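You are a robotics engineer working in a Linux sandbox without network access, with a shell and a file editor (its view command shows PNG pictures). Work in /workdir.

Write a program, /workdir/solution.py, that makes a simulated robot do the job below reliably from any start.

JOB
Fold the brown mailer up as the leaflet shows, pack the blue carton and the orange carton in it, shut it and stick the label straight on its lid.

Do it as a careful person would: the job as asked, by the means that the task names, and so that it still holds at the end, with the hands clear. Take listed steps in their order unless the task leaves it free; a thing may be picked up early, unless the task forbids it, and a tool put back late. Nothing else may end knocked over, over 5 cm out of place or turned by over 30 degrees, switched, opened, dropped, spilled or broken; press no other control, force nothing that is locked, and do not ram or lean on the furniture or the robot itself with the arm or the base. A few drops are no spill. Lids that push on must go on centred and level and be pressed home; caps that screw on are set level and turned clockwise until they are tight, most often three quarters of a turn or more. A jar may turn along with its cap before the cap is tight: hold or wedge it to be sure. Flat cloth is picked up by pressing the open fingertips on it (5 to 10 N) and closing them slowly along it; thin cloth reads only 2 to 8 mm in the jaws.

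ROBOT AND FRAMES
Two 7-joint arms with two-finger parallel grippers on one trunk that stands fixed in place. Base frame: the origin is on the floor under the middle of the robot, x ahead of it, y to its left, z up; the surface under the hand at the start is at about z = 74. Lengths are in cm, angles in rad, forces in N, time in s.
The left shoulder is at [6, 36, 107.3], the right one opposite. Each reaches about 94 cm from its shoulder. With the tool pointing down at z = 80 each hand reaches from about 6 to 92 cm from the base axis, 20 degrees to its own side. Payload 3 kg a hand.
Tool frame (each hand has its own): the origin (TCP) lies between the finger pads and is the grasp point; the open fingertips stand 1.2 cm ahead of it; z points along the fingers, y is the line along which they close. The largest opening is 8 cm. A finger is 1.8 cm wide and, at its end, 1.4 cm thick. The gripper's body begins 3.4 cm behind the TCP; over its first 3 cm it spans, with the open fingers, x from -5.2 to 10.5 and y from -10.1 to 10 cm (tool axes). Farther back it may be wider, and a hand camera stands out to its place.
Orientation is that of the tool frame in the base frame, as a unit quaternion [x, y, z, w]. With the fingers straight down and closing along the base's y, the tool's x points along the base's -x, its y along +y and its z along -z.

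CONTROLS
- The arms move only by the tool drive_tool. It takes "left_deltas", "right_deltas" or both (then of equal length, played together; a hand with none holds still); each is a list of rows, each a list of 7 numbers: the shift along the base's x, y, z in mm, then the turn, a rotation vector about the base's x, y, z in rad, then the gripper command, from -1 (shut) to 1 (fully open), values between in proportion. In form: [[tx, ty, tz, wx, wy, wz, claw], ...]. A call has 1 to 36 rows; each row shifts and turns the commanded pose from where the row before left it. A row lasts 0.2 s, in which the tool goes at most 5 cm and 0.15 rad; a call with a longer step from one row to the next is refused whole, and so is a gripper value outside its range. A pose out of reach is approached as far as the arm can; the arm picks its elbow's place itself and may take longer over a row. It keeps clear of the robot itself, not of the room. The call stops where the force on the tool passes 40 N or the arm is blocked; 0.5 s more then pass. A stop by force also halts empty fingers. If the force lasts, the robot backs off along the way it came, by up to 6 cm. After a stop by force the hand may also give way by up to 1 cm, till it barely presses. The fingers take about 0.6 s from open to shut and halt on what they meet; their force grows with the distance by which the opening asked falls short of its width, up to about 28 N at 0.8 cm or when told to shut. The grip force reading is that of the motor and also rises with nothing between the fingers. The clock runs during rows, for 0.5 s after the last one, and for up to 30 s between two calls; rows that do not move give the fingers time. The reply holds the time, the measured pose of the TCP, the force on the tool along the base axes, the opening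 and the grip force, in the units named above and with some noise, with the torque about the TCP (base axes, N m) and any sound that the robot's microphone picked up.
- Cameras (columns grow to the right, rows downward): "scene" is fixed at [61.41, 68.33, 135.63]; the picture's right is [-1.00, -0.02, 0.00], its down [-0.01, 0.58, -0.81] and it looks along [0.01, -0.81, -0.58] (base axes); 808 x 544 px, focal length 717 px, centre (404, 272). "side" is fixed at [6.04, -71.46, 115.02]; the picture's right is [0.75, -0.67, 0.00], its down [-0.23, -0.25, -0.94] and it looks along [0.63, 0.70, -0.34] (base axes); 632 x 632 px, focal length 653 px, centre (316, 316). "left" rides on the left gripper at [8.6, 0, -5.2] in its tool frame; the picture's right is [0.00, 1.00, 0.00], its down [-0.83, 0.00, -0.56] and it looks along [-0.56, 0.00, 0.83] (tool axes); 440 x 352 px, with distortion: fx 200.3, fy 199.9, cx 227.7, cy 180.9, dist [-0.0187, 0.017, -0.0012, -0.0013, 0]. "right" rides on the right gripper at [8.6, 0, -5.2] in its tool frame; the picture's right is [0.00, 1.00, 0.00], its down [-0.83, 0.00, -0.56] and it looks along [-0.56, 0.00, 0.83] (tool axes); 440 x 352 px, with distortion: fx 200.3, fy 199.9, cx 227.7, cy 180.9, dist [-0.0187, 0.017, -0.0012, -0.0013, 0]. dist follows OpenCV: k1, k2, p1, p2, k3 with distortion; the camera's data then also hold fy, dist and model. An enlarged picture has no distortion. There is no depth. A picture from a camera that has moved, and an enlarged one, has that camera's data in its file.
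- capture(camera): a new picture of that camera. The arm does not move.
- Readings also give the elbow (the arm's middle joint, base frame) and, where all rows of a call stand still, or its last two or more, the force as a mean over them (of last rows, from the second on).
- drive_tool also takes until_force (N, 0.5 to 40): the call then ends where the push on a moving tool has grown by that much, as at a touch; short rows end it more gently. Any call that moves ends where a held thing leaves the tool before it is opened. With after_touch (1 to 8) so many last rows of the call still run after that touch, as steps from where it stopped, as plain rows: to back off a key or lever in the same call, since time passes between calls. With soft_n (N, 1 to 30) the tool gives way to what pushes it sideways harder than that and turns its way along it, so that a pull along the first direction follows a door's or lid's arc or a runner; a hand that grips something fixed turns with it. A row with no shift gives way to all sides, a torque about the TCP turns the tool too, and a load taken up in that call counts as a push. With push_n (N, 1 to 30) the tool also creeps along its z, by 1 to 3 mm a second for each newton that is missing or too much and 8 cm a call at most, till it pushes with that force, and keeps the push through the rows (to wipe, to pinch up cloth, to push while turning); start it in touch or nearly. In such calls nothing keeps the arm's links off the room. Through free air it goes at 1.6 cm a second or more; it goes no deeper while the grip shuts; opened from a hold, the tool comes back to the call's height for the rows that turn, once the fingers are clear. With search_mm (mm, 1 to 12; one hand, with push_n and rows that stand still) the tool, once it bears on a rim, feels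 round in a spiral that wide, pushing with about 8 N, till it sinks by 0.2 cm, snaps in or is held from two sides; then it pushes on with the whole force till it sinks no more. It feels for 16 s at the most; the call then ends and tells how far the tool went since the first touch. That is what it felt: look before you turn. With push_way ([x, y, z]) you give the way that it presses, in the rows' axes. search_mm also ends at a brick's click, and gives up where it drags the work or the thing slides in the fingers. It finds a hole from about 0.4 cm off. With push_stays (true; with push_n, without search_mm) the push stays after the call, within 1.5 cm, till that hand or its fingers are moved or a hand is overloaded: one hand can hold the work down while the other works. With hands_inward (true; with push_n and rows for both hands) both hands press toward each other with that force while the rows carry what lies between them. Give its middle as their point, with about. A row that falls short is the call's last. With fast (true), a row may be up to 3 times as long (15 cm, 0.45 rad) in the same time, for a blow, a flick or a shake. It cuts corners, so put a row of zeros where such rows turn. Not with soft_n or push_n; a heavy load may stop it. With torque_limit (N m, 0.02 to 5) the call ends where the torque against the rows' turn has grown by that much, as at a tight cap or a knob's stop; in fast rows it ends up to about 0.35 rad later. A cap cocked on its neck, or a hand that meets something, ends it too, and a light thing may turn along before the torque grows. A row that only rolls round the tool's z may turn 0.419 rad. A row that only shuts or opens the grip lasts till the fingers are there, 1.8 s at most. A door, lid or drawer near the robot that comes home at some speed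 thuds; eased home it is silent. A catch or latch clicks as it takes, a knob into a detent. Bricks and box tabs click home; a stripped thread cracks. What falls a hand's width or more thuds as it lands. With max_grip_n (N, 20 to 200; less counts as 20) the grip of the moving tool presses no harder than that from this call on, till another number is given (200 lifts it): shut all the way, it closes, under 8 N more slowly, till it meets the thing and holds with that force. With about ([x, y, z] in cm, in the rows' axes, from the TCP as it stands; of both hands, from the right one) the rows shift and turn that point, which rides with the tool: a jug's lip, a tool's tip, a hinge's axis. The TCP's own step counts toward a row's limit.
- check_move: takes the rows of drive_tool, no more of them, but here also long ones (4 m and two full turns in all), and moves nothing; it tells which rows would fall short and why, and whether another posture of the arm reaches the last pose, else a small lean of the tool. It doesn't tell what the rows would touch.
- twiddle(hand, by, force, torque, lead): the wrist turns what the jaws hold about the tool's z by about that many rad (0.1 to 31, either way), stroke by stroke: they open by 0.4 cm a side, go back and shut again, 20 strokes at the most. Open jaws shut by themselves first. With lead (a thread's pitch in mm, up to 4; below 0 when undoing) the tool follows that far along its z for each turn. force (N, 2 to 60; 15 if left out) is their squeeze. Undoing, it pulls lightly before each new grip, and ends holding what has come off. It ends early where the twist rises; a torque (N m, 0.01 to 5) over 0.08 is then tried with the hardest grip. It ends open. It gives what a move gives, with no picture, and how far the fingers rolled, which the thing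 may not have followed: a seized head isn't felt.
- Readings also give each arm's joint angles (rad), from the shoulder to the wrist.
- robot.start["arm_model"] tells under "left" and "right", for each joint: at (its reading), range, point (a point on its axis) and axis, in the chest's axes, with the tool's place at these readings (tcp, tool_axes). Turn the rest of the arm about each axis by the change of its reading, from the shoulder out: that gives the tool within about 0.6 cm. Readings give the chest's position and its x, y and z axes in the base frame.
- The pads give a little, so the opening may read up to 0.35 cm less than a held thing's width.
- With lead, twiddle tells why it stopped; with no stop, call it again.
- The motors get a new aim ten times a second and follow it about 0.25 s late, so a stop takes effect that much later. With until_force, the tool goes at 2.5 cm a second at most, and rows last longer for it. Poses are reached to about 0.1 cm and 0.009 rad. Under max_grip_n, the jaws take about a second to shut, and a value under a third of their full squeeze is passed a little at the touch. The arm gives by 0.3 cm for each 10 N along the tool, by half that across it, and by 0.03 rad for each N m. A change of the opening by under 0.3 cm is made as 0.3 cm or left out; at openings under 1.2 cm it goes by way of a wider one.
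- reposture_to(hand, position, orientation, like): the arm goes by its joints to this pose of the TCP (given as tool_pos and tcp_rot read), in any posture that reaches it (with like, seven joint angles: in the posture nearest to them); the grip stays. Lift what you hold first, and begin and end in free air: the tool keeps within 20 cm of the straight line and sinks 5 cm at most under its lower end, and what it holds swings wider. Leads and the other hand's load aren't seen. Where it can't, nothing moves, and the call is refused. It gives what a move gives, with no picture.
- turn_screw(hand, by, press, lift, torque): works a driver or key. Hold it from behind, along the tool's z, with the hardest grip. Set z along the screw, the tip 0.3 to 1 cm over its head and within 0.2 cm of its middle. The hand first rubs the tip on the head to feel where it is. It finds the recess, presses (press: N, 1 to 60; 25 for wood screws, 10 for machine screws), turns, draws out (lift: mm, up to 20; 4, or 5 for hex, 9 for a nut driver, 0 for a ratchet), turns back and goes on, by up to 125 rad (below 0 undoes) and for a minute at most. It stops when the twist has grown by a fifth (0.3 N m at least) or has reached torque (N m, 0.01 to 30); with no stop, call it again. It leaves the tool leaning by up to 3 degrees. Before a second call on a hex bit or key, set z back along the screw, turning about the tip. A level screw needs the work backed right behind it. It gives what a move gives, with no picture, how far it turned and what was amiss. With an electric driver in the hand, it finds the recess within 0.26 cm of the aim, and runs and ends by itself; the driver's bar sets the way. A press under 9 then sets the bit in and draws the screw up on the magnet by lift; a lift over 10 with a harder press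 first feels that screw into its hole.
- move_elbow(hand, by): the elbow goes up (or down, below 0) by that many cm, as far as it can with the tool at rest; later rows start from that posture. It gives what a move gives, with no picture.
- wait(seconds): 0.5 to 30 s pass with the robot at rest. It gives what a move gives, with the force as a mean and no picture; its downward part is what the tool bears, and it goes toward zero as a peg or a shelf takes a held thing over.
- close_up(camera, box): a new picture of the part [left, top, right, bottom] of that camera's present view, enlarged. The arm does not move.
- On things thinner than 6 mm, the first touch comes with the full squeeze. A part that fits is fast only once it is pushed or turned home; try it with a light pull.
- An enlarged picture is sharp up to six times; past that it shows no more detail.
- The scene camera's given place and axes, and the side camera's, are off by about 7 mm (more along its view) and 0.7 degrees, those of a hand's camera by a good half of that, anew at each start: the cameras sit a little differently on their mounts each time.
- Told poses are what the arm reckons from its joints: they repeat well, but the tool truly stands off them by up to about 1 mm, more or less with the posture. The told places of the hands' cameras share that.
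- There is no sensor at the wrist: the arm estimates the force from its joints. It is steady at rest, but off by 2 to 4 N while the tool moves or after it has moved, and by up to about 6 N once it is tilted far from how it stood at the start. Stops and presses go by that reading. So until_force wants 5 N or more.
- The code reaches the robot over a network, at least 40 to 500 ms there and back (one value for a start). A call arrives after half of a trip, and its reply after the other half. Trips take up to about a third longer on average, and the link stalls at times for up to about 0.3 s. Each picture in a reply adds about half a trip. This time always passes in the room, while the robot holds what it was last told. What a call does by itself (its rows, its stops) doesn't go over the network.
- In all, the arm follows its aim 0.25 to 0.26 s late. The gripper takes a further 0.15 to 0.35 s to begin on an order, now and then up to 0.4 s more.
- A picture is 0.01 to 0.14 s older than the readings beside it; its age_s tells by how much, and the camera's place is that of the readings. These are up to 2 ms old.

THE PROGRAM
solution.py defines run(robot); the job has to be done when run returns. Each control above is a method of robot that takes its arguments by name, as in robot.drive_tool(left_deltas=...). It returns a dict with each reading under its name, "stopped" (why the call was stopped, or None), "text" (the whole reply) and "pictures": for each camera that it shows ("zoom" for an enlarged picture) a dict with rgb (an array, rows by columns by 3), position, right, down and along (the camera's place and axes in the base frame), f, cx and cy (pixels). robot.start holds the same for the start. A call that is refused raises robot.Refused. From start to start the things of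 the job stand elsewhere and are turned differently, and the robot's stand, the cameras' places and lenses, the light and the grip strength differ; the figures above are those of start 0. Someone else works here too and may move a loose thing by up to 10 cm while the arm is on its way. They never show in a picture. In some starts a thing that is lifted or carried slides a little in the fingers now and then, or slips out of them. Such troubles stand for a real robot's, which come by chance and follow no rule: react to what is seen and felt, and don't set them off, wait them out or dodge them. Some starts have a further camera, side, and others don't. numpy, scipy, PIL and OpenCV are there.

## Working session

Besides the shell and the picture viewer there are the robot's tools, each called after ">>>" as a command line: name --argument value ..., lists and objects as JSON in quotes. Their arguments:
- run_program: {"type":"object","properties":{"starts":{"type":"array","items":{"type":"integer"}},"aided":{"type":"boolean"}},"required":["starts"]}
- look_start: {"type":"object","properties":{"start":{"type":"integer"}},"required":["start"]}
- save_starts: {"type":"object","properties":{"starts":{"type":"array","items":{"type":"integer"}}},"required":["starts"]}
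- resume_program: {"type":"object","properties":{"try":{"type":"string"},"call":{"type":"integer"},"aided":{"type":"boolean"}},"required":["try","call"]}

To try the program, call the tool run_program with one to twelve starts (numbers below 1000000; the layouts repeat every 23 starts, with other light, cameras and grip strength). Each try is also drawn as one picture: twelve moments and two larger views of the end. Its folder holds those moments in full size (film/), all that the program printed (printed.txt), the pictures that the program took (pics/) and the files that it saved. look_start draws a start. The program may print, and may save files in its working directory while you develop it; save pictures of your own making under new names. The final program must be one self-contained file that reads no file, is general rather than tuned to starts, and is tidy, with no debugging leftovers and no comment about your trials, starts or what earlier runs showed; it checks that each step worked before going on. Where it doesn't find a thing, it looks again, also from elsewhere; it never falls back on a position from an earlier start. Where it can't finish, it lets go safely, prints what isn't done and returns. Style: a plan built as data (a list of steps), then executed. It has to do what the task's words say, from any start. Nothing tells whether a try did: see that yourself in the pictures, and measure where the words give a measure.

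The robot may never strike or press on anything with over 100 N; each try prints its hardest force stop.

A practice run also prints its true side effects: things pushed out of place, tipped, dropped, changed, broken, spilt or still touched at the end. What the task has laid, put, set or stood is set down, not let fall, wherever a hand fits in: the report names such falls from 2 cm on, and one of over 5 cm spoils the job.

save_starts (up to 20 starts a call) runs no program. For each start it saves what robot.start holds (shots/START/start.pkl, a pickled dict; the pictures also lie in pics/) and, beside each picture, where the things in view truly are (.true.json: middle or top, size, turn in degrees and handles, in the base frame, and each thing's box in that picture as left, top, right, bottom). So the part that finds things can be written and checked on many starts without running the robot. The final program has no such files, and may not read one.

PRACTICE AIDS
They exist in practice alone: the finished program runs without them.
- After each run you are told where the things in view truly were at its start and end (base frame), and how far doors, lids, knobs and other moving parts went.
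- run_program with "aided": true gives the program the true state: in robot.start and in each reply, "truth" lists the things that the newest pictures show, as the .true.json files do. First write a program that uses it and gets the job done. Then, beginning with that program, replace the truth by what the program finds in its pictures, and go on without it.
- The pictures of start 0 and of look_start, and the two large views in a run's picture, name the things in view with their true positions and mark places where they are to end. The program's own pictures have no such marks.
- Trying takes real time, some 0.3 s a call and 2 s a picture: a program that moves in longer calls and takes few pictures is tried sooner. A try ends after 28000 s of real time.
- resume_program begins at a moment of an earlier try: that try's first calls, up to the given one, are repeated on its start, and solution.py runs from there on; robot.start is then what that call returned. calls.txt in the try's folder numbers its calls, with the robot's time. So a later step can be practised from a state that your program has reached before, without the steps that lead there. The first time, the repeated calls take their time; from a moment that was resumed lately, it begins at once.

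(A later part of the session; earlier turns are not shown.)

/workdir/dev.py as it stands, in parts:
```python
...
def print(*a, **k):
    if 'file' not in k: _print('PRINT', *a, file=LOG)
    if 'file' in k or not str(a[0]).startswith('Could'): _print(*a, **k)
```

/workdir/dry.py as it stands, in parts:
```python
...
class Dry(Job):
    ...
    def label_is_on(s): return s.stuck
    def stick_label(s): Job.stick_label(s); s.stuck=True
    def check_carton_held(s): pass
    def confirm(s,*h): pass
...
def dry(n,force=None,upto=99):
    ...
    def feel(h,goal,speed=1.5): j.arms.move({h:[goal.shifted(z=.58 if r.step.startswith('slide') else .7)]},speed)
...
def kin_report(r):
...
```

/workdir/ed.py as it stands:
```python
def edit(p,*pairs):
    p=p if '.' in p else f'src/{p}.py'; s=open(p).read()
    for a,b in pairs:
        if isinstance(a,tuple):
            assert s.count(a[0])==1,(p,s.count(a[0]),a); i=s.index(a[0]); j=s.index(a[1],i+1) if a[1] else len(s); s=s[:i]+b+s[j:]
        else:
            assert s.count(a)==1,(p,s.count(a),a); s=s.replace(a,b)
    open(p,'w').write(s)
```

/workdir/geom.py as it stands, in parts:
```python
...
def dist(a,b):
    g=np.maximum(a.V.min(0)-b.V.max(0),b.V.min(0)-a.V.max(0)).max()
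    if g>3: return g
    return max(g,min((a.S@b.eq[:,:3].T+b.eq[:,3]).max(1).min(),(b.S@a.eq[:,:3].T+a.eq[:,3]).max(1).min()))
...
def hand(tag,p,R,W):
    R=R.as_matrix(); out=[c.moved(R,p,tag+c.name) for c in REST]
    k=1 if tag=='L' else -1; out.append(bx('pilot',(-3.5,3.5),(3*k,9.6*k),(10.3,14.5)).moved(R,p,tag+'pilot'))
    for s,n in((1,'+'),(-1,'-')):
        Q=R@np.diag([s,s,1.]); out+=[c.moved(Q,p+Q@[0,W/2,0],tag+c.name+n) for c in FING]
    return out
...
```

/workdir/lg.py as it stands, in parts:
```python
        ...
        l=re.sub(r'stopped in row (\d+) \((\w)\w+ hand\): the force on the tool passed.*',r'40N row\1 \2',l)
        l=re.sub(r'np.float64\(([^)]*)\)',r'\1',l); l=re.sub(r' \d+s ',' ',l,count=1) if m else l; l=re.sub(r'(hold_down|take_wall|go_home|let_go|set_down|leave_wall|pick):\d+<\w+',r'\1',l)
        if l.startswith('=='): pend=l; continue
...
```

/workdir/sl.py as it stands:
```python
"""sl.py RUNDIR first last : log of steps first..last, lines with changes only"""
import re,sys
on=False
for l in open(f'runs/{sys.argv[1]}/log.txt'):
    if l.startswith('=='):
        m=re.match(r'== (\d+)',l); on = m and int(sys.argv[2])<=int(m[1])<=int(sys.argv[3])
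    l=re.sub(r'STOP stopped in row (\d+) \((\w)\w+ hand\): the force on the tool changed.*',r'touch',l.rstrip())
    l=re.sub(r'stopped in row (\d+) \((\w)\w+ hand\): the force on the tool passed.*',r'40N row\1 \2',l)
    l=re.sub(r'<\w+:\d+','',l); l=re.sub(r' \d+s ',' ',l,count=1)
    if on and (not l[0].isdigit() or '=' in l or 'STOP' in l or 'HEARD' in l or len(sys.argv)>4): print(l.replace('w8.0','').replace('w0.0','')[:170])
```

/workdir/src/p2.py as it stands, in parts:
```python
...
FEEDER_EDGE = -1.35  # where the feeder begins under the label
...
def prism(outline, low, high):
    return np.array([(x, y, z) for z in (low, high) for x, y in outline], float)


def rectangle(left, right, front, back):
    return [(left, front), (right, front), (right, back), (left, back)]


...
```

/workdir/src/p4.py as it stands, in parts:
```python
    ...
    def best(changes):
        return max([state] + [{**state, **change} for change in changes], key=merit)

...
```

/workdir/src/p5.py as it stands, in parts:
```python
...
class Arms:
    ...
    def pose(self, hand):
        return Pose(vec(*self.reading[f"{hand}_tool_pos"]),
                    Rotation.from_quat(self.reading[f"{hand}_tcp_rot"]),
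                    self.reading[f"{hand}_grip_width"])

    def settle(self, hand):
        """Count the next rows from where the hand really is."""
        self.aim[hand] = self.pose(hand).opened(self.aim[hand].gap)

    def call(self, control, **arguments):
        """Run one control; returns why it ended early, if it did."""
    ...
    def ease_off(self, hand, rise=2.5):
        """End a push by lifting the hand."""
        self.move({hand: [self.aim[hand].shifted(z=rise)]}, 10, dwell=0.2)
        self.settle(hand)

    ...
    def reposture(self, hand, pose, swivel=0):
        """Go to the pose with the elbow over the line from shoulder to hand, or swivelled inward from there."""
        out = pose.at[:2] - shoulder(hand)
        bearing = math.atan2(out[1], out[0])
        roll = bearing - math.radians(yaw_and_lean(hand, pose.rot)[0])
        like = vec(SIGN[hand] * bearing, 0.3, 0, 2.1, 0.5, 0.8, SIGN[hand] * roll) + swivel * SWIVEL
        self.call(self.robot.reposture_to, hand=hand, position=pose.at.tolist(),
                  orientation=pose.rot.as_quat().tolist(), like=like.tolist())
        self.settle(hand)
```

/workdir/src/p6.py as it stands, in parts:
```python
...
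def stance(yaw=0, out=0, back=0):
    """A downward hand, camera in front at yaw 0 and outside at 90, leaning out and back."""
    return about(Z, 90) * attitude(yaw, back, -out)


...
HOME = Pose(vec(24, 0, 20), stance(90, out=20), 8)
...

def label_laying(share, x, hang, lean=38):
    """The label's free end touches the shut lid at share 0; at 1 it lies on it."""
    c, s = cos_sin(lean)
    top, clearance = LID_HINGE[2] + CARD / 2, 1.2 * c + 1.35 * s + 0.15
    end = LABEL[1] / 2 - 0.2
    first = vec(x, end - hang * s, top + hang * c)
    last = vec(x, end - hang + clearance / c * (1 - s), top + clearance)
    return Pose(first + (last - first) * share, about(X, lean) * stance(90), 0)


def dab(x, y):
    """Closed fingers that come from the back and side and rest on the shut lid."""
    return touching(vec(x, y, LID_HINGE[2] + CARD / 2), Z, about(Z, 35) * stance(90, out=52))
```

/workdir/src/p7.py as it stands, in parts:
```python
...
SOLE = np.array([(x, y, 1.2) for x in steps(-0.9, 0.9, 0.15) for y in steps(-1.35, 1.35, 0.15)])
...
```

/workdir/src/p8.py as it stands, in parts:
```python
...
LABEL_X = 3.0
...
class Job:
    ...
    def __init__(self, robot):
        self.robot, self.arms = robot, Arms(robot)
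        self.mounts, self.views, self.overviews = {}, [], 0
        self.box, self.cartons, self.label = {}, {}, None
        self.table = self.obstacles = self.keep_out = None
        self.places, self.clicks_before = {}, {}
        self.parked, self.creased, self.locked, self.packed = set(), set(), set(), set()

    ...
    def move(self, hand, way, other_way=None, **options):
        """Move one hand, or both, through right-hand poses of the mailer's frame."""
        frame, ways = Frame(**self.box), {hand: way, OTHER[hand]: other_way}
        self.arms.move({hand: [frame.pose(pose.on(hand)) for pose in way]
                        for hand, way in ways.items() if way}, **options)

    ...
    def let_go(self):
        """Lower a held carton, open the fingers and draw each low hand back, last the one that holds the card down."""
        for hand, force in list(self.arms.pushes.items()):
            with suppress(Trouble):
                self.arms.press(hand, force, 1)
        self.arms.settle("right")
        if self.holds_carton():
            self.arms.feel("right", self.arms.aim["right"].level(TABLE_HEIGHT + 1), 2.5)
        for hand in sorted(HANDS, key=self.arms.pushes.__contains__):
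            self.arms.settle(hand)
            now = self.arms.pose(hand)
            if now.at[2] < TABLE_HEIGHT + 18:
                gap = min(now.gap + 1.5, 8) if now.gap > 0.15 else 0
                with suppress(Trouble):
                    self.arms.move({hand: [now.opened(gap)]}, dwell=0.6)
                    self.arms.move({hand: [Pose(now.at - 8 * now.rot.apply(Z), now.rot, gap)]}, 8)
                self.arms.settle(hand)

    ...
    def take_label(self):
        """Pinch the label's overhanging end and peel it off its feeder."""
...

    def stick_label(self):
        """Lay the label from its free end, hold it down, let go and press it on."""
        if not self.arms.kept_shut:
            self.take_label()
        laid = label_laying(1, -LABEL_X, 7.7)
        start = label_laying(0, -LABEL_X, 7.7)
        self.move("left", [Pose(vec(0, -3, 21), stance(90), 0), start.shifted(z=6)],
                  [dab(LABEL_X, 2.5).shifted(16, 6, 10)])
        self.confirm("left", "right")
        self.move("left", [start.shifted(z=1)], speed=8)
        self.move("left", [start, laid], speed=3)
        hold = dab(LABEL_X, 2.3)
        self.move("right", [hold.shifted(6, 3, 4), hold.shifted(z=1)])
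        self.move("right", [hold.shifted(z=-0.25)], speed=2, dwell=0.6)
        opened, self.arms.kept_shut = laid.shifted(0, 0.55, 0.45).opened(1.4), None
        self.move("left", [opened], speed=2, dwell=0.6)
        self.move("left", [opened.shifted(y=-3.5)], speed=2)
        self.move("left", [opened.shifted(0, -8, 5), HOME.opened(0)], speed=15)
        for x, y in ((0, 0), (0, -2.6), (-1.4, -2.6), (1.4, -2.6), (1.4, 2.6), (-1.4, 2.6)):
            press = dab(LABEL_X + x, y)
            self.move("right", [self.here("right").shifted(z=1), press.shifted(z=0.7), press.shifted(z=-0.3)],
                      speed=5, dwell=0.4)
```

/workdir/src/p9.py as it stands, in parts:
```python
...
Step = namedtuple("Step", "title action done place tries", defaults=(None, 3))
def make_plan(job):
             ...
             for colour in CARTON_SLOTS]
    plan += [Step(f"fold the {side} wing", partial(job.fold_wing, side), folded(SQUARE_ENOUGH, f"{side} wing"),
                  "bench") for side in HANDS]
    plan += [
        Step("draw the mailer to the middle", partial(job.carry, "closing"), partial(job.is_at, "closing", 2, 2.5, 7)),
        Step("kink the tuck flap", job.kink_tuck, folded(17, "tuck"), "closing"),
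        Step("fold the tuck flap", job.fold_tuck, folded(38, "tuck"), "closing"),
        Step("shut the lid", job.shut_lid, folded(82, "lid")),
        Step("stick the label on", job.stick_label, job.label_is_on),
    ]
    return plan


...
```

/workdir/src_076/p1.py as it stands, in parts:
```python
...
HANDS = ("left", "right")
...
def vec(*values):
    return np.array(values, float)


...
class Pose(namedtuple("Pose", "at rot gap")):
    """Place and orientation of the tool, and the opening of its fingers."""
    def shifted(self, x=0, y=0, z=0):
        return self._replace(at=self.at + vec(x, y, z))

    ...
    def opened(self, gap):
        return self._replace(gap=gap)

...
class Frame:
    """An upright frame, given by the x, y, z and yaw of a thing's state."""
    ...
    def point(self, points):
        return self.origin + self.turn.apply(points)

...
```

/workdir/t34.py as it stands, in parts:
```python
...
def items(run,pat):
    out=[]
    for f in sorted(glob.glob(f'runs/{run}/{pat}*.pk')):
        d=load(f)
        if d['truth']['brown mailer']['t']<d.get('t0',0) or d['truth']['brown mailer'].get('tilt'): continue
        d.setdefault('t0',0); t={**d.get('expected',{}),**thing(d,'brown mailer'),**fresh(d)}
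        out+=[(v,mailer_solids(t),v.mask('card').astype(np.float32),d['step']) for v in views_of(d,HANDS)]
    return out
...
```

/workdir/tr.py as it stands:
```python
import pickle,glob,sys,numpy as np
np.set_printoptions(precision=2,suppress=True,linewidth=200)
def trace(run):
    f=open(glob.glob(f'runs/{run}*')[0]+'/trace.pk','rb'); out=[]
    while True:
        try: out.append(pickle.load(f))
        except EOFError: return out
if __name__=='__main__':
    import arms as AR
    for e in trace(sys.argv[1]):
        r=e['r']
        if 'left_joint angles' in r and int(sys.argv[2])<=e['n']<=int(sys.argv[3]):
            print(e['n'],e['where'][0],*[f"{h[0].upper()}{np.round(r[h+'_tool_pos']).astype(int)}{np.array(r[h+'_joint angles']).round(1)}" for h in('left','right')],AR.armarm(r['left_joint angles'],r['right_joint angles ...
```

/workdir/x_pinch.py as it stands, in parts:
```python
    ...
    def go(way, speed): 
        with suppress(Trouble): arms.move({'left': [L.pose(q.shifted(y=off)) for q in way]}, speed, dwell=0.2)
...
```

```bash
cd /workdir && python3 - <<'E'
from ed import edit
edit('p5',('''        self.call(self.robot.reposture_to, hand=hand, position=pose.at.tolist(),
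                  orientation=pose.rot.as_quat().tolist(), like=like.tolist())
''','''        with suppress(Trouble):
            self.call(self.robot.reposture_to, hand=hand, position=pose.at.tolist(),
                      orientation=pose.rot.as_quat().tolist(), like=like.tolist())
'''),('"""Go to the pose with the elbow over the line from shoulder to hand, or swivelled inward from there."""','"""Try to take the pose with the elbow over the line from shoulder to hand, or swivelled inward from there."""'))
edit('p6',('def label_laying(share, x, hang, lean=38):','def label_laying(share, x, hang=6.7, lean=38):'))
edit('p8',(('    def stick_label(self):',None),'''    def lay_label(self):
        """Lay the label from its free end, hold that end down and let go."""
        if not self.arms.kept_shut:
            self.take_label()
        start, laid, hold = label_laying(0, -LABEL_X), label_laying(1, -LABEL_X), dab(LABEL_X, 2.7)
        self.move("left", [Pose(vec(0, -3, 21), stance(90), 0), start.shifted(z=6)], [hold.shifted(16, 6, 10)])
        self.confirm("left", "right")
        self.move("left", [start.shifted(z=1)], speed=8)
        self.move("left", [start, laid], speed=3)
        self.move("right", [hold.shifted(6, 3, 4), hold.shifted(z=1)])
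        self.move("right", [hold.shifted(z=-0.25)], speed=2, dwell=0.6)
        opened, self.arms.kept_shut = laid.shifted(0, 0.55, 0.45).opened(1.4), None
        self.move("left", [opened], speed=2, dwell=0.6)
        self.move("left", [opened.shifted(y=-4)], speed=2)
        self.move("left", [opened.shifted(0, -8, 5), HOME.opened(0)], speed=15)
        self.arms.ease_off("right")

    def press_label(self):
        """Dab the label down all over."""
        spots = [dab(LABEL_X + x, y) for x, y in ((0, 0), (0, -2.6), (-1.4, -2.6), (1.4, -2.6), (1.4, 2.6), (-1.4, 2.6))]
        self.move("right", [spots[0].shifted(10, 4, 8), spots[0].shifted(z=3)])
        self.confirm("left")
        for spot in spots:
            self.move("right", [spot.shifted(z=0.8)], speed=6)
            self.arms.feel("right", Frame(**self.box).pose(spot.shifted(z=-0.5)))
            self.arms.ease_off("right", 1.2)
        self.pressed = True
'''),("        self.box, self.cartons, self.label = {}, {}, None\n","        self.box, self.cartons, self.label, self.pressed = {}, {}, None, False\n"))
edit('p9',('''        Step("stick the label on", job.stick_label, job.label_is_on),
''','''        Step("lay the label on the lid", job.lay_label, job.label_is_on),
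        Step("press the label on", job.press_label, lambda: job.pressed and job.label_is_on()),
'''))
E
sed -i 's/stick_label/lay_label/g' dry.py; for s in 292 294; do python3 sl.py 088_start$s 3 3 all | cut -c1-150 | grep -v "go_home\|let_go"; done; sed -n 1,110p src/p7.py
```

```text
== 3 slide the mailer to the table's edge (call 76)
77 slide:1395 L[0,0,1] R[-1,0,1]
80 slide:1398 L[0,0,0] R[1,1,0]
81 slide:1401 L[0,0,0]  touch
82 slide:1403 L[1,1,-2]
83 slide:1401 R[2,0,2]  touch
84 slide:1403 R[1,0,1]
85 slide:1406 L[0,-2,2] R[-1,1,1] M=(56.8,-15.2,0.1,29)
LOOK err [-0.04  0.08  0.08]
89 slide:1395 L[1,0,0] R[1,0,-1]
92 slide:1398 L[0,0,0] R[0,0,1]
93 slide:1401 L[0,0,0]
94 slide:1403 L[0,-1,-2]
95 slide:1401 R[1,0,2]  touch
96 slide:1403 R[1,1,0]
97 slide:1406 L[-2,2,4]w0.9 R[2,0,-1] M=(54.2,-18.7,0.2,9) STOP 40N row20 l
PRINT Could not slide the mailer to the table's edge this time: 40N row20 l
LOOK err [-0.08 -0.03  0.31]
107 slide:1395 L[-1,-1,1] R[2,1,2]
110 slide:1398 L[0,0,1] R[1,0,1]
111 slide:1401 L[0,0,0]  touch
112 slide:1403 L[-1,0,0]
113 slide:1401 R[1,0,2]  touch
114 slide:1403 R[2,1,1]
115 slide:1406 L[0,-1,0] R[2,-1,2] M=(46.6,-17.9,0.2,-39) STOP 40N row19 l
PRINT Could not slide the mailer to the table's edge this time: 40N row19 l
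LOOK err [-0.13  0.04  0.38]
126 slide:1395 L[0,0,0] R[3,3,0]
129 slide:1398 L[0,-1,-1] R[1,1,2]
130 slide:1401 L[-1,0,-1]  touch
131 slide:1403 L[0,0,-2]
132 slide:1401 R[3,1,2]  touch
133 slide:1403 R[2,0,1]
134 slide:1406 L[0,0,-1] R[1,1,-1] Lbe=1 M=(45.9,-14.0,0.2,-87)
LOOK err [-0.11  0.02  0.02]
== 3 slide the mailer to the table's edge (call 30)
31 slide:1395 L[2,-1,2] R[-1,0,0]
34 slide:1398 L[2,0,1] R[-1,0,1]
35 slide:1401 L[1,-1,2]  touch
36 slide:1403 L[1,0,2]
37 slide:1401 R[0,0,0]  touch
38 slide:1403 R[0,0,-1]
39 slide:1406 L[2,-1,1] R[-1,1,0] Ro=-1 M=(61.0,15.1,0.2,-173)
LOOK err [-0.05 -0.02  0.08]
43 slide:1395 L[0,0,1] R[-1,0,-1]
46 slide:1398 L[1,-1,0] R[-1,1,0]
47 slide:1401 L[1,-1,1]  touch
48 slide:1403 L[2,0,0]
49 slide:1401 R[0,1,1]
50 slide:1403 R[0,1,-1]
51 slide:1406 L[2,-2,1] R[-2,1,1] Lfe=1 Rbe=-1 M=(50.8,9.6,0.1,-134) STOP 40N row19 r
PRINT Could not slide the mailer to the table's edge this time: 40N row19 r
LOOK err [-0.11  0.02 -0.17]
62 slide:1395 L[2,-1,1] R[-2,0,1]
65 slide:1398 L[0,0,3] R[-1,0,0]
66 slide:1401 L[1,-1,2]  touch
67 slide:1403 L[1,0,1]
68 slide:1401 R[0,1,1]
69 slide:1403 R[0,0,-2]
70 slide:1406 L[1,-1,0] R[-1,1,-1] M=(52.2,9.0,0.1,-134) STOP 40N row14 r
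PRINT Could not slide the mailer to the table's edge this time: 40N row14 r
LOOK err [-0.16  0.03 -0.39]
81 slide:1395 L[1,0,2] R[0,0,-1]
84 slide:1398 L[1,-2,2] R[-1,1,0]
85 slide:1401 L[1,-1,2]w0.9  STOP 40N row7 l
88 slide:1403 L[1,-1,2]
89 slide:1401 R[-1,0,0]
90 slide:1403 R[-1,1,-1]
91 slide:1406 L[0,0,0] R[-2,1,1] Rbe=1 Ro=0 M=(53.0,8.5,0.2,-131) STOP 40N row16 r
PRINT Could not slide the mailer to the table's edge this time: 40N row16 r
LOOK err [-0.16  0.   -0.11]
102 slide:1395 L[0,0,2] R[-1,0,0]
105 slide:1398 L[0,0,0] R[-2,0,0]
106 slide:1401 L[2,-1,0]  touch
107 slide:1403 L[2,-1,0]
108 slide:1401 R[1,0,0]
109 slide:1403 R[-1,0,-1]
110 slide:1406 L[0,-1,1] R[0,2,0] Lfe=0 Rbe=0 M=(60.1,8.1,0.2,-93)
LOOK err [-0.05 -0.11  0.2 ]
115 slide:1395 L[1,0,1] R[-2,1,0]
118 slide:1398 L[1,-1,2] R[0,0,0]
119 slide:1401 L[1,-1,3]  touch
120 slide:1403 L[0,-2,3]
121 slide:1401 R[-1,1,0]  touch
122 slide:1403 R[-1,1,-1]
123 slide:1406 L[1,-1,1] R[-2,1,0] M=(60.6,8.0,0.2,-93)
LOOK err [-0.12 -0.07  0.24]

# ---------------------------------------------------------------- where to work

FACING = -90
OVERHANG_SETBACK = 6.7
BENCH_DISTANCES = (57, 58.5, 61)
SPIN_CENTRE = vec(0, 6.3, 0)
NOOKS = {"front": (13.55, -5.3), "back": (13.55, 5.3), "tuck": (7.25, 21.15)}
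NOOK_PAIRS = [("front", "back"), ("back", "front"), ("front", "tuck"), ("tuck", "front")]
HAND_OUTLINE = np.array([(x, y, -3.4) for x in (-2.9, 2.9) for y in steps(-10.3, 10.3, 2.5)]
                        + [(x, y, -5) for x in steps(-5.3, 11.3, 2.5) for y in (-1.5, 1.5)])
SOLE_CLEARANCE = 0.13
SOLE = np.array([(x, y, 1.2) for x in steps(-0.9, 0.9, 0.15) for y in steps(-1.35, 1.35, 0.15)])

# What the mailer and the hands sweep over, at the table's edge and at the bench: first
# at the height of tall things, then at the height of the cartons.
EDGE_SWEEP = [rectangle(-31, 0, -3, 3), rectangle(-25, 22, -11, 11), rectangle(0, 32, 0, 28)]
BENCH_SWEEP = [rectangle(-31, 31, -7, 5), rectangle(-26, 26, -13, 13), rectangle(0, 30, 0, 22)]
CLOSING_SWEEP = [rectangle(-11, 11, -13, 13), rectangle(0, 30, 0, 22)]
EDGE_LOW_SWEEP = [rectangle(0, 28, 10, 20.5)]
CARRY_SWEEP = [rectangle(-21, 21, -6, 7)]
BENCH_LOW_SWEEP = [rectangle(-20, 21, -13, 16), rectangle(0, 30, -3.5, 2.5)]


def room_left(taken):
    return ndimage.distance_transform_edt(~taken) * CELL


def raised_panels(box):
    return footprint([corners for corners in mailer_solids(box) if corners[:, 2].max() > box["z"] + 3])


def swept(outlines, *states):
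    """The cells under these outlines as their frame goes straight from state to state."""
    return footprint([np.vstack([Frame(**state).point(prism(outline, 0, 0)) for state in states])
                      for outline in outlines])


def slide_route(box, site):
    """The flat mailer's states as it is shifted, turned on a spot within easy reach, and put on the site."""
    def line(first, last):
        return np.linspace(first, last, 1 + math.ceil(np.linalg.norm(last - first) / 1.5))

    start, end = (Frame(**state).point(SPIN_CENTRE) for state in (box, site))
    turn = wrap(site["yaw"] - box["yaw"])
    spot = end - X * np.clip(end[0] - 55, 0, 6) * (abs(turn) > 15)
    marks = [(centre, box["yaw"]) for centre in line(start, spot)]
    marks += [(spot, box["yaw"] + angle) for angle in steps(0, turn, 4)[1:]]
    marks += [(centre, box["yaw"] + turn) for centre in line(spot, end)[1:]]
    return [dict(zip("xyz", centre - about(Z, yaw).apply(SPIN_CENTRE)), yaw=yaw) for centre, yaw in marks]


def slide_sweep(box, site):
    flat = np.vstack([panel.corners for panel in PANELS.values()])
    return footprint([Frame(**state).point(flat) for state in slide_route(box, site)])


def closing_place(site, bench, obstacles):
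    """A free place near the bench at which the left hand reaches over the upright lid."""
    places = [dict(bench, x=max(site["x"], BENCH_DISTANCES[0]), y=max(bench["y"], y)) for y in (-5, -7, -9)]
    return min(places, key=lambda place: (swept(CLOSING_SWEEP, place) & obstacles).sum())


def carton_keep_out(site, bench):
    """Where no carton may lie: in the way of the folding, or to be fetched past the upright lid."""
    lid = Frame(**bench).point([12, 6, 0])[:2] - shoulder("right")
    out = GRID - shoulder("right")
    reach = np.linalg.norm(out, axis=2)
    along, beside = out @ lid / reach, out @ [lid[1], -lid[0]] / reach
    return (swept(EDGE_LOW_SWEEP, site) | swept(CARRY_SWEEP, site, bench) | swept(BENCH_LOW_SWEEP, bench)
            | ((along < reach) & (beside < 6)) | (reach > 83) | (reach < 35))


def carton_with(margin):
    return block(CARTON[0] + 2 * margin, CARTON[1] + 2 * margin, CARTON[2])


def lies_clear(carton, keep_out):
    return not (footprint(carton_with(0.3)(carton)) & keep_out).any()


def parking_place(colour, cartons, keep_out, table, room):
    """The nearest place for this carton off the cells to be kept free, and what speaks against it."""
    carton = cartons[colour]
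    others = footprint([carton_with(2)(other)[0] for name, other in cartons.items() if name != colour])
    drawbacks = (keep_out + 20 * (others | ~table)) * CELL ** 2
    costs = np.array([covered(drawbacks, carton_with(1), yaw) for yaw in (0, 90)])
    costs += np.linalg.norm(GRID - [carton["x"], carton["y"]], axis=2) / 30 + (12 - room).clip(0)
    costs += 5 * (np.linalg.norm(GRID - shoulder("right"), axis=2) - 75).clip(0)
    turn, *cell = np.unravel_index(costs.argmin(), costs.shape)
    return dict(zip("xy", GRID[tuple(cell)]), z=carton["z"], yaw=90 * turn), costs.min()


def choose_sites(box, edge, table, obstacles, cartons):
    """The mailer's place at the table's edge, its place for the later folds, and the cells they need."""
    choices, room = [], room_left(obstacles)
    for y in (*range(-30, -1, 2), *range(2, 15, 2)):
        site = dict(x=edge + OVERHANG_SETBACK, y=y, z=box["z"], yaw=FACING)
        on_the_way = slide_sweep(box, site)
        for x in {max(site["x"], x) for x in BENCH_DISTANCES}:
            bench = dict(site, x=x)
            blocked = (on_the_way | swept(EDGE_SWEEP, site) | swept(BENCH_SWEEP, site, bench)) & obstacles
            keep_out, places = on_the_way | carton_keep_out(site, bench) | ~table, dict(cartons)
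            cost = blocked.sum() / 2 + 0.3 * abs(abs(y) - 8) + 0.5 * abs(x - 58)
            for colour in cartons:
                if not lies_clear(cartons[colour], keep_out):
                    places[colour], drawback = parking_place(colour, places, keep_out, table, room)
                    cost += 1 + 2 * drawback
            choices.append((cost, site, bench, keep_out))
    return min(choices, key=lambda choice: choice[0])[1:]
```

```bash
cd /workdir && sed -n 110,205p src/p7.py; cat > t72.py <<'E'
from ds import *
from tr import trace
for d in sorted(glob.glob('runs/08[78]_*')):
    T=trace(d[5:]); out=[]
    for i,e in enumerate(T):
        if e['where'] and e['where'][0].startswith('slide') and 'until_force' in e['kw']:
            h='left' if 'left_deltas' in e['kw'] else 'right'; r=e['r']; rot=Rotation.from_quat(r[h+'_tcp_rot'])
            low=(vec(*r[h+'_tool_pos'])+rot.apply(SOLE))[:,2].min()-74
            out.append(f"{h[0]}{low:+.2f}"+('' if r['stopped'] else '!'))
        elif e['where'] and e['where'][0].startswith('slide') and e['r'].get('stopped'):
            r=e['r']; h='left' if 'left hand' in r['stopped'] else 'right'; rot=Rotation.from_quat(r[h+'_tcp_rot'])
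            out.append(f"[STOP {h[0]} {np.round(r[h+'_tool_pos'][:2]).astype(int)}]")
    print(d[14:],*out)
E
python3 t72.py
```

```text
    return min(choices, key=lambda choice: choice[0])[1:]


def comfort(hand, pose, room):
    """By about how many cm a low hand keeps within reach and off tall things; it may have many places."""
    reach = np.linalg.norm(pose.at[..., :2] - shoulder(hand), axis=-1)
    yaw = yaw_and_lean(hand, pose.rot)[0] * SIGN[hand]
    clearance = value_at(room, pose.at[..., None, :] + pose.rot.apply(HAND_OUTLINE)).min(-1)
    margin = np.min([reach - 30, spare_reach(hand, pose) - 1.2, clearance - 1], 0)
    return np.minimum(margin, min(yaw + 50, 225 - yaw) / 5)


def in_nook(states, nook, side, rot, slack):
    """Closed fingertips on the table, in a concave corner of the flat mailer, for each of its states."""
    sole = rot.apply(SOLE)
    depth = sole[:, 2].min()
    sole = sole[sole[:, 2] < depth + 0.2] * [1, 1, 0]
    corner = vec(SIGN[side] * NOOKS[nook][0], NOOKS[nook][1], 0)
    x, y, z, yaw = np.array([[state[name] for name in ("x", "y", "z", "yaw")] for state in states]).T
    turns = Rotation.from_rotvec(np.outer(np.radians(yaw), Z)).as_matrix()
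    outward = np.sign(corner)
    offsets = outward * (slack - (sole @ turns * outward).min(1))
    return Pose(np.c_[x, y, z - depth] + np.einsum("nij,nj->ni", turns, corner + offsets), rot, 0)


def stretch_kept(margins):
    """For how many states the margins stay positive, and the least margin among them."""
    margins = np.minimum.accumulate(margins)
    return (margins >= 0).sum(), margins[margins >= 0].min(initial=3)


def best_hold(route, room, hand, nook, side, rots=None):
    """The hold in this nook that the hand can keep longest, with its margins and places."""
    holds = []
    for rot in rots or [attitude(SIGN[hand] * yaw) for yaw in (0, 30, 60, 90, 120, 150, 180, -30)]:
        pose = in_nook(route, nook, side, rot, 0.9)
        margins = comfort(hand, pose, room)
        holds.append((stretch_kept(margins), (nook, side, rot), margins, pose.at[:, :2]))
    return max(holds, key=lambda hold: hold[0])[1:]


def choose_cage(route, room):
    """The two opposite nooks by which the hands take the mailer farthest along its route.

    Returns each hand's nook, side and orientation, and the part of the route that they cover.
    """
    def beside_arm(hand, own, other):
        arm, out = own - shoulder(hand), other - shoulder(hand)
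        return SIGN[hand] * (arm[:, 0] * out[:, 1] - arm[:, 1] * out[:, 0]) / np.linalg.norm(arm, axis=1)

    cages = []
    for nooks, sides in product(NOOK_PAIRS, (HANDS, HANDS[::-1])):
        holds, margins, (left, right) = zip(*map(partial(best_hold, route, room), HANDS, nooks, sides))
        apart = np.maximum(beside_arm("left", left, right), beside_arm("right", right, left))
        cages.append((stretch_kept(np.min([*margins, apart - 17], 0)), dict(zip(HANDS, holds))))
    (count, _), cage = max(cages, key=lambda cage: cage[0])
    return cage, route[:count]


def choose_slide(box, site, room):
    """A cage if one makes headway; else one finger's short push toward the middle, after which one does."""
    whole = slide_route(box, site)
    cage, route = choose_cage(whole, room)
    if len(route) >= min(len(whole), 4):
        return cage, route
    pushes = []
    for hand, nook, side, lean in product(HANDS, NOOKS, HANDS, (0, 9, 18)):
        way = Frame(**box).turn.apply(SPIN_CENTRE - [SIGN[side] * NOOKS[nook][0], NOOKS[nook][1], 0])
        route = [dict(box, x=box["x"] + x, y=box["y"] + y)
                 for x, y, _ in np.outer(steps(0, 5.5, 1.5), way / np.linalg.norm(way))]
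        leaning = [about(Z, math.degrees(math.atan2(way[1], way[0]))) * attitude(yaw, lean) for yaw in (0, 180)]
        hold, margins, _ = best_hold(route, room, hand, nook, side, lean and leaning)
        if margins.min() >= 0 and room[footprint(mailer_solids(route[-1]))].min() > 0:
            onward = choose_cage(slide_route(route[-1], site), room)[1]
            distance = math.hypot(route[-1]["x"] - site["x"], route[-1]["y"] - site["y"])
            pushes.append((len(onward) - lean / 9 - distance, {hand: hold}, route))
    if not pushes:
        raise Trouble("there is no room for a finger beside the mailer")
    return max(pushes, key=lambda push: push[0])[1:]


def carton_grip(carton, room):
    """The right hand's best grip, in the carton's frame: upright across its short side if possible."""
    def merit(grip):
        pose = Frame(**carton).pose(grip)
        yaw, *lean = yaw_and_lean("right", pose.rot)
        return (min(comfort("right", pose, room), 1) - abs(yaw - 30) / 900
                - np.linalg.norm(lean) / 60 - 0.3 * (grip.gap > CARTON[0]))

    return max((Pose(about(Z, yaw).apply([0, -0.4 + lean / 25, 2 - lean / 150]),
                     about(Z, yaw) * stance(back=lean), CARTON[yaw // 90 % 2])
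                for yaw in (0, 90, 180, 270) for lean in (0, 20, 34)), key=merit)
280 l+0.04 r+0.06 l+0.02 r+0.02
281 l+0.02 r+0.09
284 l+0.07 r+0.02 l-0.62! r+0.02
297 l+0.04 r-0.01
288 r+0.07 l-0.01 r+0.07 l+0.01 r+0.05
289 l+0.06 r+0.05 l+0.05 r-0.56! l-0.58! r+0.04
290 l+0.08 r+0.05 l+0.06 r-0.48!
291 l-0.02 r+0.03
292 l-0.08 r+0.04 l-0.44! r+0.01 [STOP l [50  4]] l-0.02 r+0.02 [STOP l [58  4]] l-0.04 r+0.01
293 l+0.04 l+0.06 l-0.69! r+0.05 l+0.03 r-0.53!
294 l+0.08 r+0.02 l+0.08 r-0.42! [STOP r [56 -6]] l+0.07 r-0.48! [STOP r [56 -7]] l+0.08 r-0.56! [STOP r [59 -7]] l+0.08 r-0.54! l+0.08 r+0.02
295 l+0.08 r+0.05 l+0.07 r+0.05
296 l+0.06 r+0.12 l+0.08 r-0.55!
298 l-0.02 r-0.01 l-0.01 r-0.03
299 l+0.08 r+0.03 l+0.06 r+0.02
304 l-0.02 r+0.04
```

```bash
cd /workdir && cat > t72.py <<'E'
from ds import *
from tr import trace
for d in sorted(glob.glob('runs/088_start29[0234]')):
    T=trace(d[5:]); out=[]
    for i,e in enumerate(T):
        if e['where'] and e['where'][0] in('slide:1403','slide:1406'):
            r=e['r']
            for h in HANDS:
                if h+'_deltas' in e['kw']:
                    rot=Rotation.from_quat(r[h+'_tcp_rot']); low=(vec(*r[h+'_tool_pos'])+rot.apply(SOLE))[:,2].min()-74
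                    out.append(f"{h[0]}{low:+.2f}")
            if e['where'][0]=='slide:1406': out.append('STOP|' if r['stopped'] else '|')
    print(d[14:],*out)
E
python3 t72.py; python3 tr.py 088_start294 67 70; python3 tr.py 088_start292 113 115
```

```text
290 l+0.16 r+0.15 l+0.16 r+0.13 | l+0.17 r+0.25 l+0.17 r+0.21 |
292 l+0.17 r+0.14 l+0.21 r+0.16 | l+0.22 r+0.19 l+0.27 r+0.20 STOP| l+0.16 r+0.13 l+0.26 r+0.21 STOP| l+0.16 r+0.19 l+0.20 r+0.18 |
293 l+0.15 l+0.32 | l+0.16 l+0.19 | l+0.05 r+0.15 l+0.10 r+0.13 | l+0.12 r+0.22 l+0.18 r+0.19 |
294 l+0.17 r+0.10 l+0.17 r+0.12 | l+0.14 r+0.29 l+0.17 r+0.34 STOP| l+0.16 r+0.31 l+0.18 r+0.35 STOP| l+0.17 r+0.15 l+0.27 r+0.32 STOP| l+0.18 r+0.12 l+0.18 r+0.09 | l+0.21 r+0.11 l+0.23 r+0.11 |
67 slide:1403 L[56 27 75][ 0.6  0.6 -0.3  2.3  0.5  0.3 -0.2] R[45 -7 76][ 0.5  0.5  0.1  2.4 -0.2  0.3  0.8] (15.0, 'bulge', 'flange')
68 slide:1401 L[56 27 75][ 0.6  0.6 -0.3  2.3  0.5  0.3 -0.2] R[45 -7 75][ 0.5  0.5  0.1  2.4 -0.2  0.2  0.8] (15.0, 'bulge', 'flange')
69 slide:1403 L[56 27 75][ 0.6  0.6 -0.3  2.3  0.5  0.3 -0.2] R[45 -7 76][ 0.5  0.5  0.1  2.4 -0.2  0.3  0.8] (15.0, 'bulge', 'flange')
70 slide:1406 L[55 27 75][ 0.6  0.5 -0.3  2.3  0.5  0.3 -0.2] R[56 -7 76][ 0.4  0.7  0.1  2.1 -0.2  0.4  0.6] (13.2, 'bulge', 'bulge')
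113 slide:1401 L[41  3 75][ 0.4  0.5  0.3  2.4 -0.5  0.3 -1. ] R[ 71 -24  75][ 0.3  0.8 -0.1  1.7  0.1  0.6  0.1] (16.8, 'flange', 'bulge')
114 slide:1403 L[41  3 75][ 0.4  0.5  0.3  2.4 -0.5  0.3 -1. ] R[ 71 -24  75][ 0.3  0.8 -0.1  1.7  0.1  0.6  0.1] (17.0, 'flange', 'bulge')
115 slide:1406 L[58  4 75][ 0.2  0.7  0.3  1.9 -0.4  0.5 -1.3] R[ 54 -34  75][ 0.1  0.5 -0.1  2.4  0.2  0.2 -0.1] (20.4, 'bulge', 'bulge')
```

```bash
cd /workdir && python3 - <<'E'
from ed import edit
edit('p5',('''        except Trouble:
            return True
        return False
''','''        except Trouble:
            return True
        self.settle(hand)
        return False
'''))
edit('p9',('tries=8)','tries=12)'))
E
cat dry.py | head -70
```

```text
"""offline dry run: kinematics + clearances"""
import sys,pickle,glob
for f in sorted(glob.glob('src/p*.py')): exec(compile(open(f).read(),f,'exec'))
import arms as AR, geom
np.set_printoptions(precision=2,suppress=True,linewidth=200)
LAY=pickle.load(open('v/layouts.pkl','rb'))
EDGE=[44,39,43,44,39,44,49,43,49,44,49,44,44,44,49,39,39,49,54,39,44,49,44]
ENDS=[(-54,35),(-41,44),(-46,40),(-41,45),(-51,35),(-55,30),(-50,35),(-51,34),(-41,45),(-55,32),(-41,45),(-55,35),(-55,30),(-56,30),(-46,39),(-40,45),(-45,39),(-48,39),(-37,48),(-54,35),(-46,40),(-52,34),(-41,41)]
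SHORT={'front':'fw','back':'bw','lid':'l','tuck':'tf'}
for sd in HANDS:
    for k,v in {'front ear':'fe','back ear':'be','outer':'ow','top':'wt','inner':'iw','wing':'lw'}.items(): SHORT[f'{sd} {k}']=sd[0]+v
class Fake:
    class Refused(Exception): pass
    def __init__(s,n):
        S=pickle.load(open(f'shots/{n}/start.pkl','rb')); s.t=0; s.log=[]; s.step=''; s.tag=''
        s.p={h:Pose(vec(*S[h+'_tool_pos']),Rotation.from_quat(S[h+'_tcp_rot']),8) for h in HANDS}; s.q={h:vec(*S[h+'_joint angles']) for h in HANDS}; s.start=s.read()
    def read(s):
        r=dict(stopped=None,text='',t=s.t)
        for h in HANDS: r.update({h+'_tool_pos':s.p[h].at,h+'_tcp_rot':s.p[h].rot.as_quat(),h+'_grip_width':s.p[h].gap,h+'_joint angles':s.q[h]})
        return r
    def drive_tool(s,**kw):
        rows={h:kw[h+'_deltas'] for h in HANDS if h+'_deltas' in kw}
        f=sys._getframe()
        while f.f_back and not(f.f_code.co_filename.endswith('p8.py') and f.f_code.co_name!='move'): f=f.f_back
        for i in range(len(next(iter(rows.values())))):
            err={}
            for h in rows:
                r=vec(*rows[h][i]); assert np.linalg.norm(r[:3])<=50 and np.linalg.norm(r[3:6])<=.15,r
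                s.p[h]=Pose(s.p[h].at+r[:3]/10,Rotation.from_rotvec(r[3:6])*s.p[h].rot,r[6]*4+4); s.q[h],err[h]=AR.KN[h].ik(s.p[h].at,s.p[h].rot,s.q[h],n=12)
            s.t+=.2; s.log.append(dict(step=s.step,line=f.f_lineno,p=dict(s.p),q=dict(s.q),err=err,box=dict(s.job.box or {}),pre=s.pre))
        s.t+=.8; return s.read()
    def wait(s,seconds): s.t+=seconds; return s.read()
    def reposture_to(s,hand,position,orientation,like): s.q[hand],e=AR.KN[hand].ik(s.p[hand].at,s.p[hand].rot,like); s.t+=3; return s.read()
def st(t,z=74): return dict(x=t['centre'][0],y=t['centre'][1],z=z,yaw=t['yaw'])
class Dry(Job):
    def survey(s):
        n=s.n; T=LAY[n]; s.box=st(T['brown mailer']); s.cartons={c:st(T[c+' carton']) for c in CARTON_SLOTS}; s.label=st(T['label'],81.5); s.edge=EDGE[n]
        s.table=(GRID[...,0]>s.edge)&(GRID[...,1]>ENDS[n][0])&(GRID[...,1]<ENDS[n][1])
        S=pickle.load(open(f'shots/{n}/start.pkl','rb')); v=[View(c,p) for c,p in S['pictures'].items()]
        near=footprint(mailer_solids(s.box)+[block(*CARTON)(c)[0] for c in s.cartons.values()])
        s.leaf=ndimage.binary_opening(s.table&(from_above(v,'table',74)==0)&(room_left(near)>2)&(GRID[...,0]>s.edge+36)&(from_above(v[:1],'white',74)>0),iterations=1)
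        s.obstacles=s.leaf|footprint(block(*LABEL,0)(s.label)+feeder_top(s.label))
        s.site,s.bench,s.keep_out=choose_sites(s.box,s.edge,s.table,s.obstacles,s.cartons)
        if s.force: s.site.update(y=s.force[1]); s.bench.update(x=s.force[0],y=s.force[1])
        s.places=dict(edge=s.site,bench=s.bench,packing=s.bench,closing=closing_place(s.site,s.bench,s.obstacles)); s.stuck=False
    def see_label(s): Job.see_label(s); return not s.arms.kept_shut
    def is_inside(s,c): return False
    def look(s): s.go_home(); s.note_locks()
    def capture(s,c): return None
    def is_packed(s,c): return c in s.packed
    def pack(s,c): Job.pack(s,c); s.packed.add(c)
    def label_is_on(s): return s.stuck
    def lay_label(s): Job.lay_label(s); s.stuck=True
    def check_carton_held(s): pass
    def confirm(s,*h): pass
    def press_side(s,h): Job.press_side(s,h); s.arms.clicks+=1
    def shut_lid(s): s.box['lid']=-2; Job.shut_lid(s)
def dry(n,force=None,upto=99):
    r=Fake(n); j=r.job=Dry(r); j.n=n; j.force=force
    G=globals(); G['find_carton']=lambda v,c,z,w:j.cartons[c]; G['find_label_near']=lambda *a:j.label
    pose=j.arms.pose; j.arms.pose=lambda h:(lambda p:p.opened(.3) if p.gap<.01 else p)(pose(h))
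    def feel(h,goal,speed=1.5): j.arms.move({h:[goal.shifted(z=.58 if r.step.startswith('slide') else .7)]},speed)
    j.arms.feel=feel; count={}
    for s in make_plan(j)[:upto]:
        r.step=s.title
        for k in range(s.tries):
            if s.done(): break
            r.pre=dict(j.box or {}); count[s.title]=k+1
            try:
                if s.place and not j.is_at(s.place): j.carry(s.place); j.look()
```

```bash
cd /workdir && sed -n 70,120p dry.py; sed -n 1,40p geom.py | cut -c1-200
```

```text
                if s.place and not j.is_at(s.place): j.carry(s.place); j.look()
                s.action()
            except Trouble as e: print('   TROUBLE',s.title,e); return r,j,count
            j.look()
    return r,j,count
def kin_report(r):
    out={}
    for e in r.log:
        k=(e['step'][:22],e['line'])
        for h,x in e['err'].items():
            m=AR.KN[h].margin(e['q'][h])
            if x>.3 or m.min()<.03: out[k+(h[0],'reach')]=max(out.get(k+(h[0],'reach'),(0,)),(round(x,1),f'q{m.argmin()+1}'))
    for e in r.log[::3]:
        d=AR.armarm(e['q']['left'],e['q']['right'])[0]; k=(e['step'][:22],e['line'],'arms')
        if d[0]<2: out[k]=min(out.get(k,(9,)),d)
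    return out
if __name__=='__main__':
    for n in map(int,sys.argv[1:]):
        r,j,c=dry(n); print(n,f"site {j.site['x']:.0f},{j.site['y']} bench {j.bench['x']:.0f} t={r.t:.0f}",{k.split()[0]+k.split()[2][0]:v for k,v in c.items() if k.startswith(('move','slide'))},'blocked',((swept(EDGE_SWEEP,j.site)|swept(BENCH_SWEEP,j.site,j.bench))&j.obstacles).sum())
        for k,v in kin_report(r).items(): print('    ',k,v)
"""offline clearance model, mailer frame"""
import numpy as np, cv2
from scipy.spatial import ConvexHull
from scipy.spatial.transform import Rotation as Ro
from PIL import Image
class Cv:
    def __init__(s,name,V):
        s.name=name; s.V=np.array(V,float); H=ConvexHull(s.V); s.eq=np.unique(H.equations.round(5),axis=0); s.tri=H.simplices
        E=set()
        for i,t in enumerate(H.simplices):
            for k in range(3):
                if np.abs(H.equations[i]-H.equations[H.neighbors[i][k]]).max()>1e-4: E.add(tuple(sorted((t[(k+1)%3],t[(k+2)%3]))))
        s.E=sorted(E); s.S=np.vstack([np.linspace(s.V[a],s.V[b],2+int(np.linalg.norm(s.V[a]-s.V[b])/.25)) for a,b in s.E])
    def moved(s,R,t,name=None):
        o=object.__new__(Cv); o.name=name or s.name; o.V=s.V@R.T+t; o.S=s.S@R.T+t; n=s.eq[:,:3]@R.T; o.eq=np.c_[n,s.eq[:,3]-n@t]; o.E=s.E; o.tri=s.tri; return o
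def dist(a,b):
    g=np.maximum(a.V.min(0)-b.V.max(0),b.V.min(0)-a.V.max(0)).max()
    if g>3: return g
    return max(g,min((a.S@b.eq[:,:3].T+b.eq[:,3]).max(1).min(),(b.S@a.eq[:,:3].T+a.eq[:,3]).max(1).min()))
def bx(name,x,y,h): return Cv(name,[(a,b,-c) for a in x for b in y for c in h])
FING=[Cv('tip',[(x*s,y,z) for s in(1,-1) for y in(0,1.35) for x,z in((.9,-.6),(.9,1.2))]),
      Cv('shin',[(x*s,y,-h) for s in(1,-1) for x,y,h in((.9,.7,.6),(.9,1.45,.6),(1,1.65,2.35),(1,2.5,2.35))]),bx('root',(-1.05,1.05),(1.05,2.5),(2.35,3.5))]
c34,s34=.83,.56
REST=[Cv('body',[(x*s,y*t,-h) for s in(1,-1) for t in(1,-1) for x,y,h in((1.3,9.8,3.4),(2,10.2,4),(2.9,10.3,9),(2.9,9.8,11))]),
      Cv('cam',[(9.5+a*c34+b*s34,y,-6.6+a*s34-b*c34) for a in(-1.35,1.35) for b in(-1.35,1.35) for y in(-1.4,1.4)]),
      Cv('arm',[(x,y,-h+d) for x,h in((2.5,11),(9,7)) for y in(-.5,.5) for d in(-.5,.5)]),
      bx('blk',(-5.3,-2.9),(-1.5,1.5),(4.6,8.4)),
      Cv('wrist',[(4.6*np.cos(a),4.6*np.sin(a),-h) for a in np.arange(12)*np.pi/6 for h in(11,29)])]
def hand(tag,p,R,W):
    R=R.as_matrix(); out=[c.moved(R,p,tag+c.name) for c in REST]
    k=1 if tag=='L' else -1; out.append(bx('pilot',(-3.5,3.5),(3*k,9.6*k),(10.3,14.5)).moved(R,p,tag+'pilot'))
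    for s,n in((1,'+'),(-1,'-')):
        Q=R@np.diag([s,s,1.]); out+=[c.moved(Q,p+Q@[0,W/2,0],tag+c.name+n) for c in FING]
    return out
def slab(name,pts): return Cv(name,[(x,y,z) for x,y in pts for z in(0,.3)])
def rect(x0,x1,y0,y1): return [(x0,y0),(x1,y0),(x1,y1),(x0,y1)]
P={} # name: parent, hinge point, axis, solid
def add(n,par,h,ax,pts): P[n]=(par,np.array([*h,.15]),np.array([*ax,0.]),slab(n,pts))
add('base',None,(0,0),(1,0),rect(-8.8,8.8,-5.4,5.4)); add('fw','base',(0,-5.42),(-1,0),rect(-8.55,8.55,-10.7,-5.45)); add('bw','base',(0,5.42),(1,0),rect(-8.55,8.55,5.45,10.7))
add('l','bw',(0,10.7),(1,0),rect(-7.75,7.75,10.75,21.15)); add('tf','l',(0,21.15),(1,0),[(s*x,y) for s in(1,-1) for x,y in((7.25,21.2),(7.25,23.6),(6.6,25.2),(4.95,25.9))])
```

```bash
cd /workdir && cat > t73.py <<'E'
from dry import *
import dry as DR
for n in range(23):
    r,j,c=dry(n); best={}
    for e in r.log:
        if not e['step'].startswith(('lay','press the')): continue
        H={h:geom.hand(h[0].upper(),e['p'][h].at,e['p'][h].rot,e['p'][h].gap) for h in HANDS}
        M=geom.Cv('box',Frame(**e['box']).point(prism(rectangle(-9,9,-5.6,5.6),0,5.6)))
        F=geom.Cv('feeder',Frame(**j.label).point(prism(rectangle(-6,6,FEEDER_EDGE,10.45),-7.5,0)))
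        def note(k,d,name):
            if d<best.get(k,(9,))[0]: best[k]=(round(d,1),name,e['line'])
        for h in HANDS:
            for p in H[h]:
                if 'tip' not in p.name and 'shin' not in p.name: note(h[0]+'-box',geom.dist(p,M),p.name); note(h[0]+'-feed',geom.dist(p,F),p.name)
        if np.linalg.norm(e['p']['left'].at-e['p']['right'].at)<22:
            for p in H['left']:
                for q in H['right']: note('hands',geom.dist(p,q),p.name+q.name)
    print(n,{k:v for k,v in best.items() if v[0]<1.6},{k:v for k,v in kin_report(r).items() if k[0].startswith(('lay','press the')) and 'bulge' not in v})
E
time python3 t73.py 2>&1 | sed 's/np.float64//g' | cut -c1-330
```

```text
0 {'hands': ((0.1), 'LbodyRblk', 600), 'r-box': ((-0.0), 'Rcam', 615)} {}
1 {'hands': ((0.1), 'LbodyRblk', 600), 'r-box': ((-0.0), 'Rcam', 615)} {}
2 {'hands': ((0.1), 'LbodyRblk', 600), 'r-box': ((-0.0), 'Rcam', 615)} {('lay the label on the l', 584, 'l', 'reach'): ((3.1), 'q7')}
3 {'hands': ((0.1), 'LbodyRblk', 600), 'r-box': ((-0.0), 'Rcam', 615)} {}
4 {'hands': ((0.1), 'LbodyRblk', 600), 'r-box': ((-0.0), 'Rcam', 615)} {}
5 {'hands': ((0.1), 'LbodyRblk', 600), 'r-box': ((-0.0), 'Rcam', 615)} {}
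6 {'hands': ((0.1), 'LbodyRblk', 600), 'r-box': ((-0.0), 'Rcam', 615)} {}
7 {'hands': ((0.1), 'LbodyRblk', 600), 'r-box': ((-0.0), 'Rcam', 615)} {}
8 {'hands': ((0.1), 'LbodyRblk', 600), 'r-box': ((-0.0), 'Rcam', 615)} {}
9 {'hands': ((0.1), 'LbodyRblk', 600), 'r-box': ((-0.0), 'Rcam', 615)} {('lay the label on the l', 584, 'l', 'reach'): ((3.3), 'q6'), ('lay the label on the l', 586, 'l', 'reach'): ((7.6), 'q6'), ('lay the label on the l', 568, 'l', 'reach'): ((101.3), 'q6'), ('lay the label on the l', 596, 'l', 'reach'): ((198.4), 'q2'), ('lay 
10 {'hands': ((0.1), 'LbodyRblk', 600), 'r-box': ((-0.0), 'Rcam', 615)} {}
11 {'hands': ((0.1), 'LbodyRblk', 600), 'r-box': ((-0.0), 'Rcam', 615)} {}
12 {'hands': ((0.1), 'LbodyRblk', 600), 'r-box': ((-0.0), 'Rcam', 615)} {}
13 {'hands': ((0.1), 'LbodyRblk', 600), 'r-box': ((-0.0), 'Rcam', 615)} {}
14 {'hands': ((0.1), 'LbodyRblk', 600), 'r-box': ((-0.0), 'Rcam', 615)} {}
15 {'hands': ((0.1), 'LbodyRblk', 600), 'r-box': ((-0.0), 'Rcam', 615)} {}
16 {'hands': ((0.1), 'LbodyRblk', 600), 'r-box': ((-0.0), 'Rcam', 615)} {}
17 {'hands': ((0.1), 'LbodyRblk', 600), 'r-box': ((-0.0), 'Rcam', 615)} {}
18 {'hands': ((0.1), 'LbodyRblk', 600), 'r-box': ((-0.0), 'Rcam', 615)} {}
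19 {'hands': ((0.1), 'LbodyRblk', 600), 'r-box': ((-0.0), 'Rcam', 615)} {}
20 {'hands': ((0.1), 'LbodyRblk', 600), 'r-box': ((-0.0), 'Rcam', 615)} {('lay the label on the l', 584, 'l', 'reach'): ((2.1), 'q7')}
21 {'hands': ((0.1), 'LbodyRblk', 600), 'r-box': ((-0.0), 'Rcam', 615)} {}
22 {'hands': ((0.1), 'LbodyRblk', 600), 'r-box': ((-0.0), 'Rcam', 615)} {}
real	2m2.515s
user	2m2.212s
sys	0m0.434s
```

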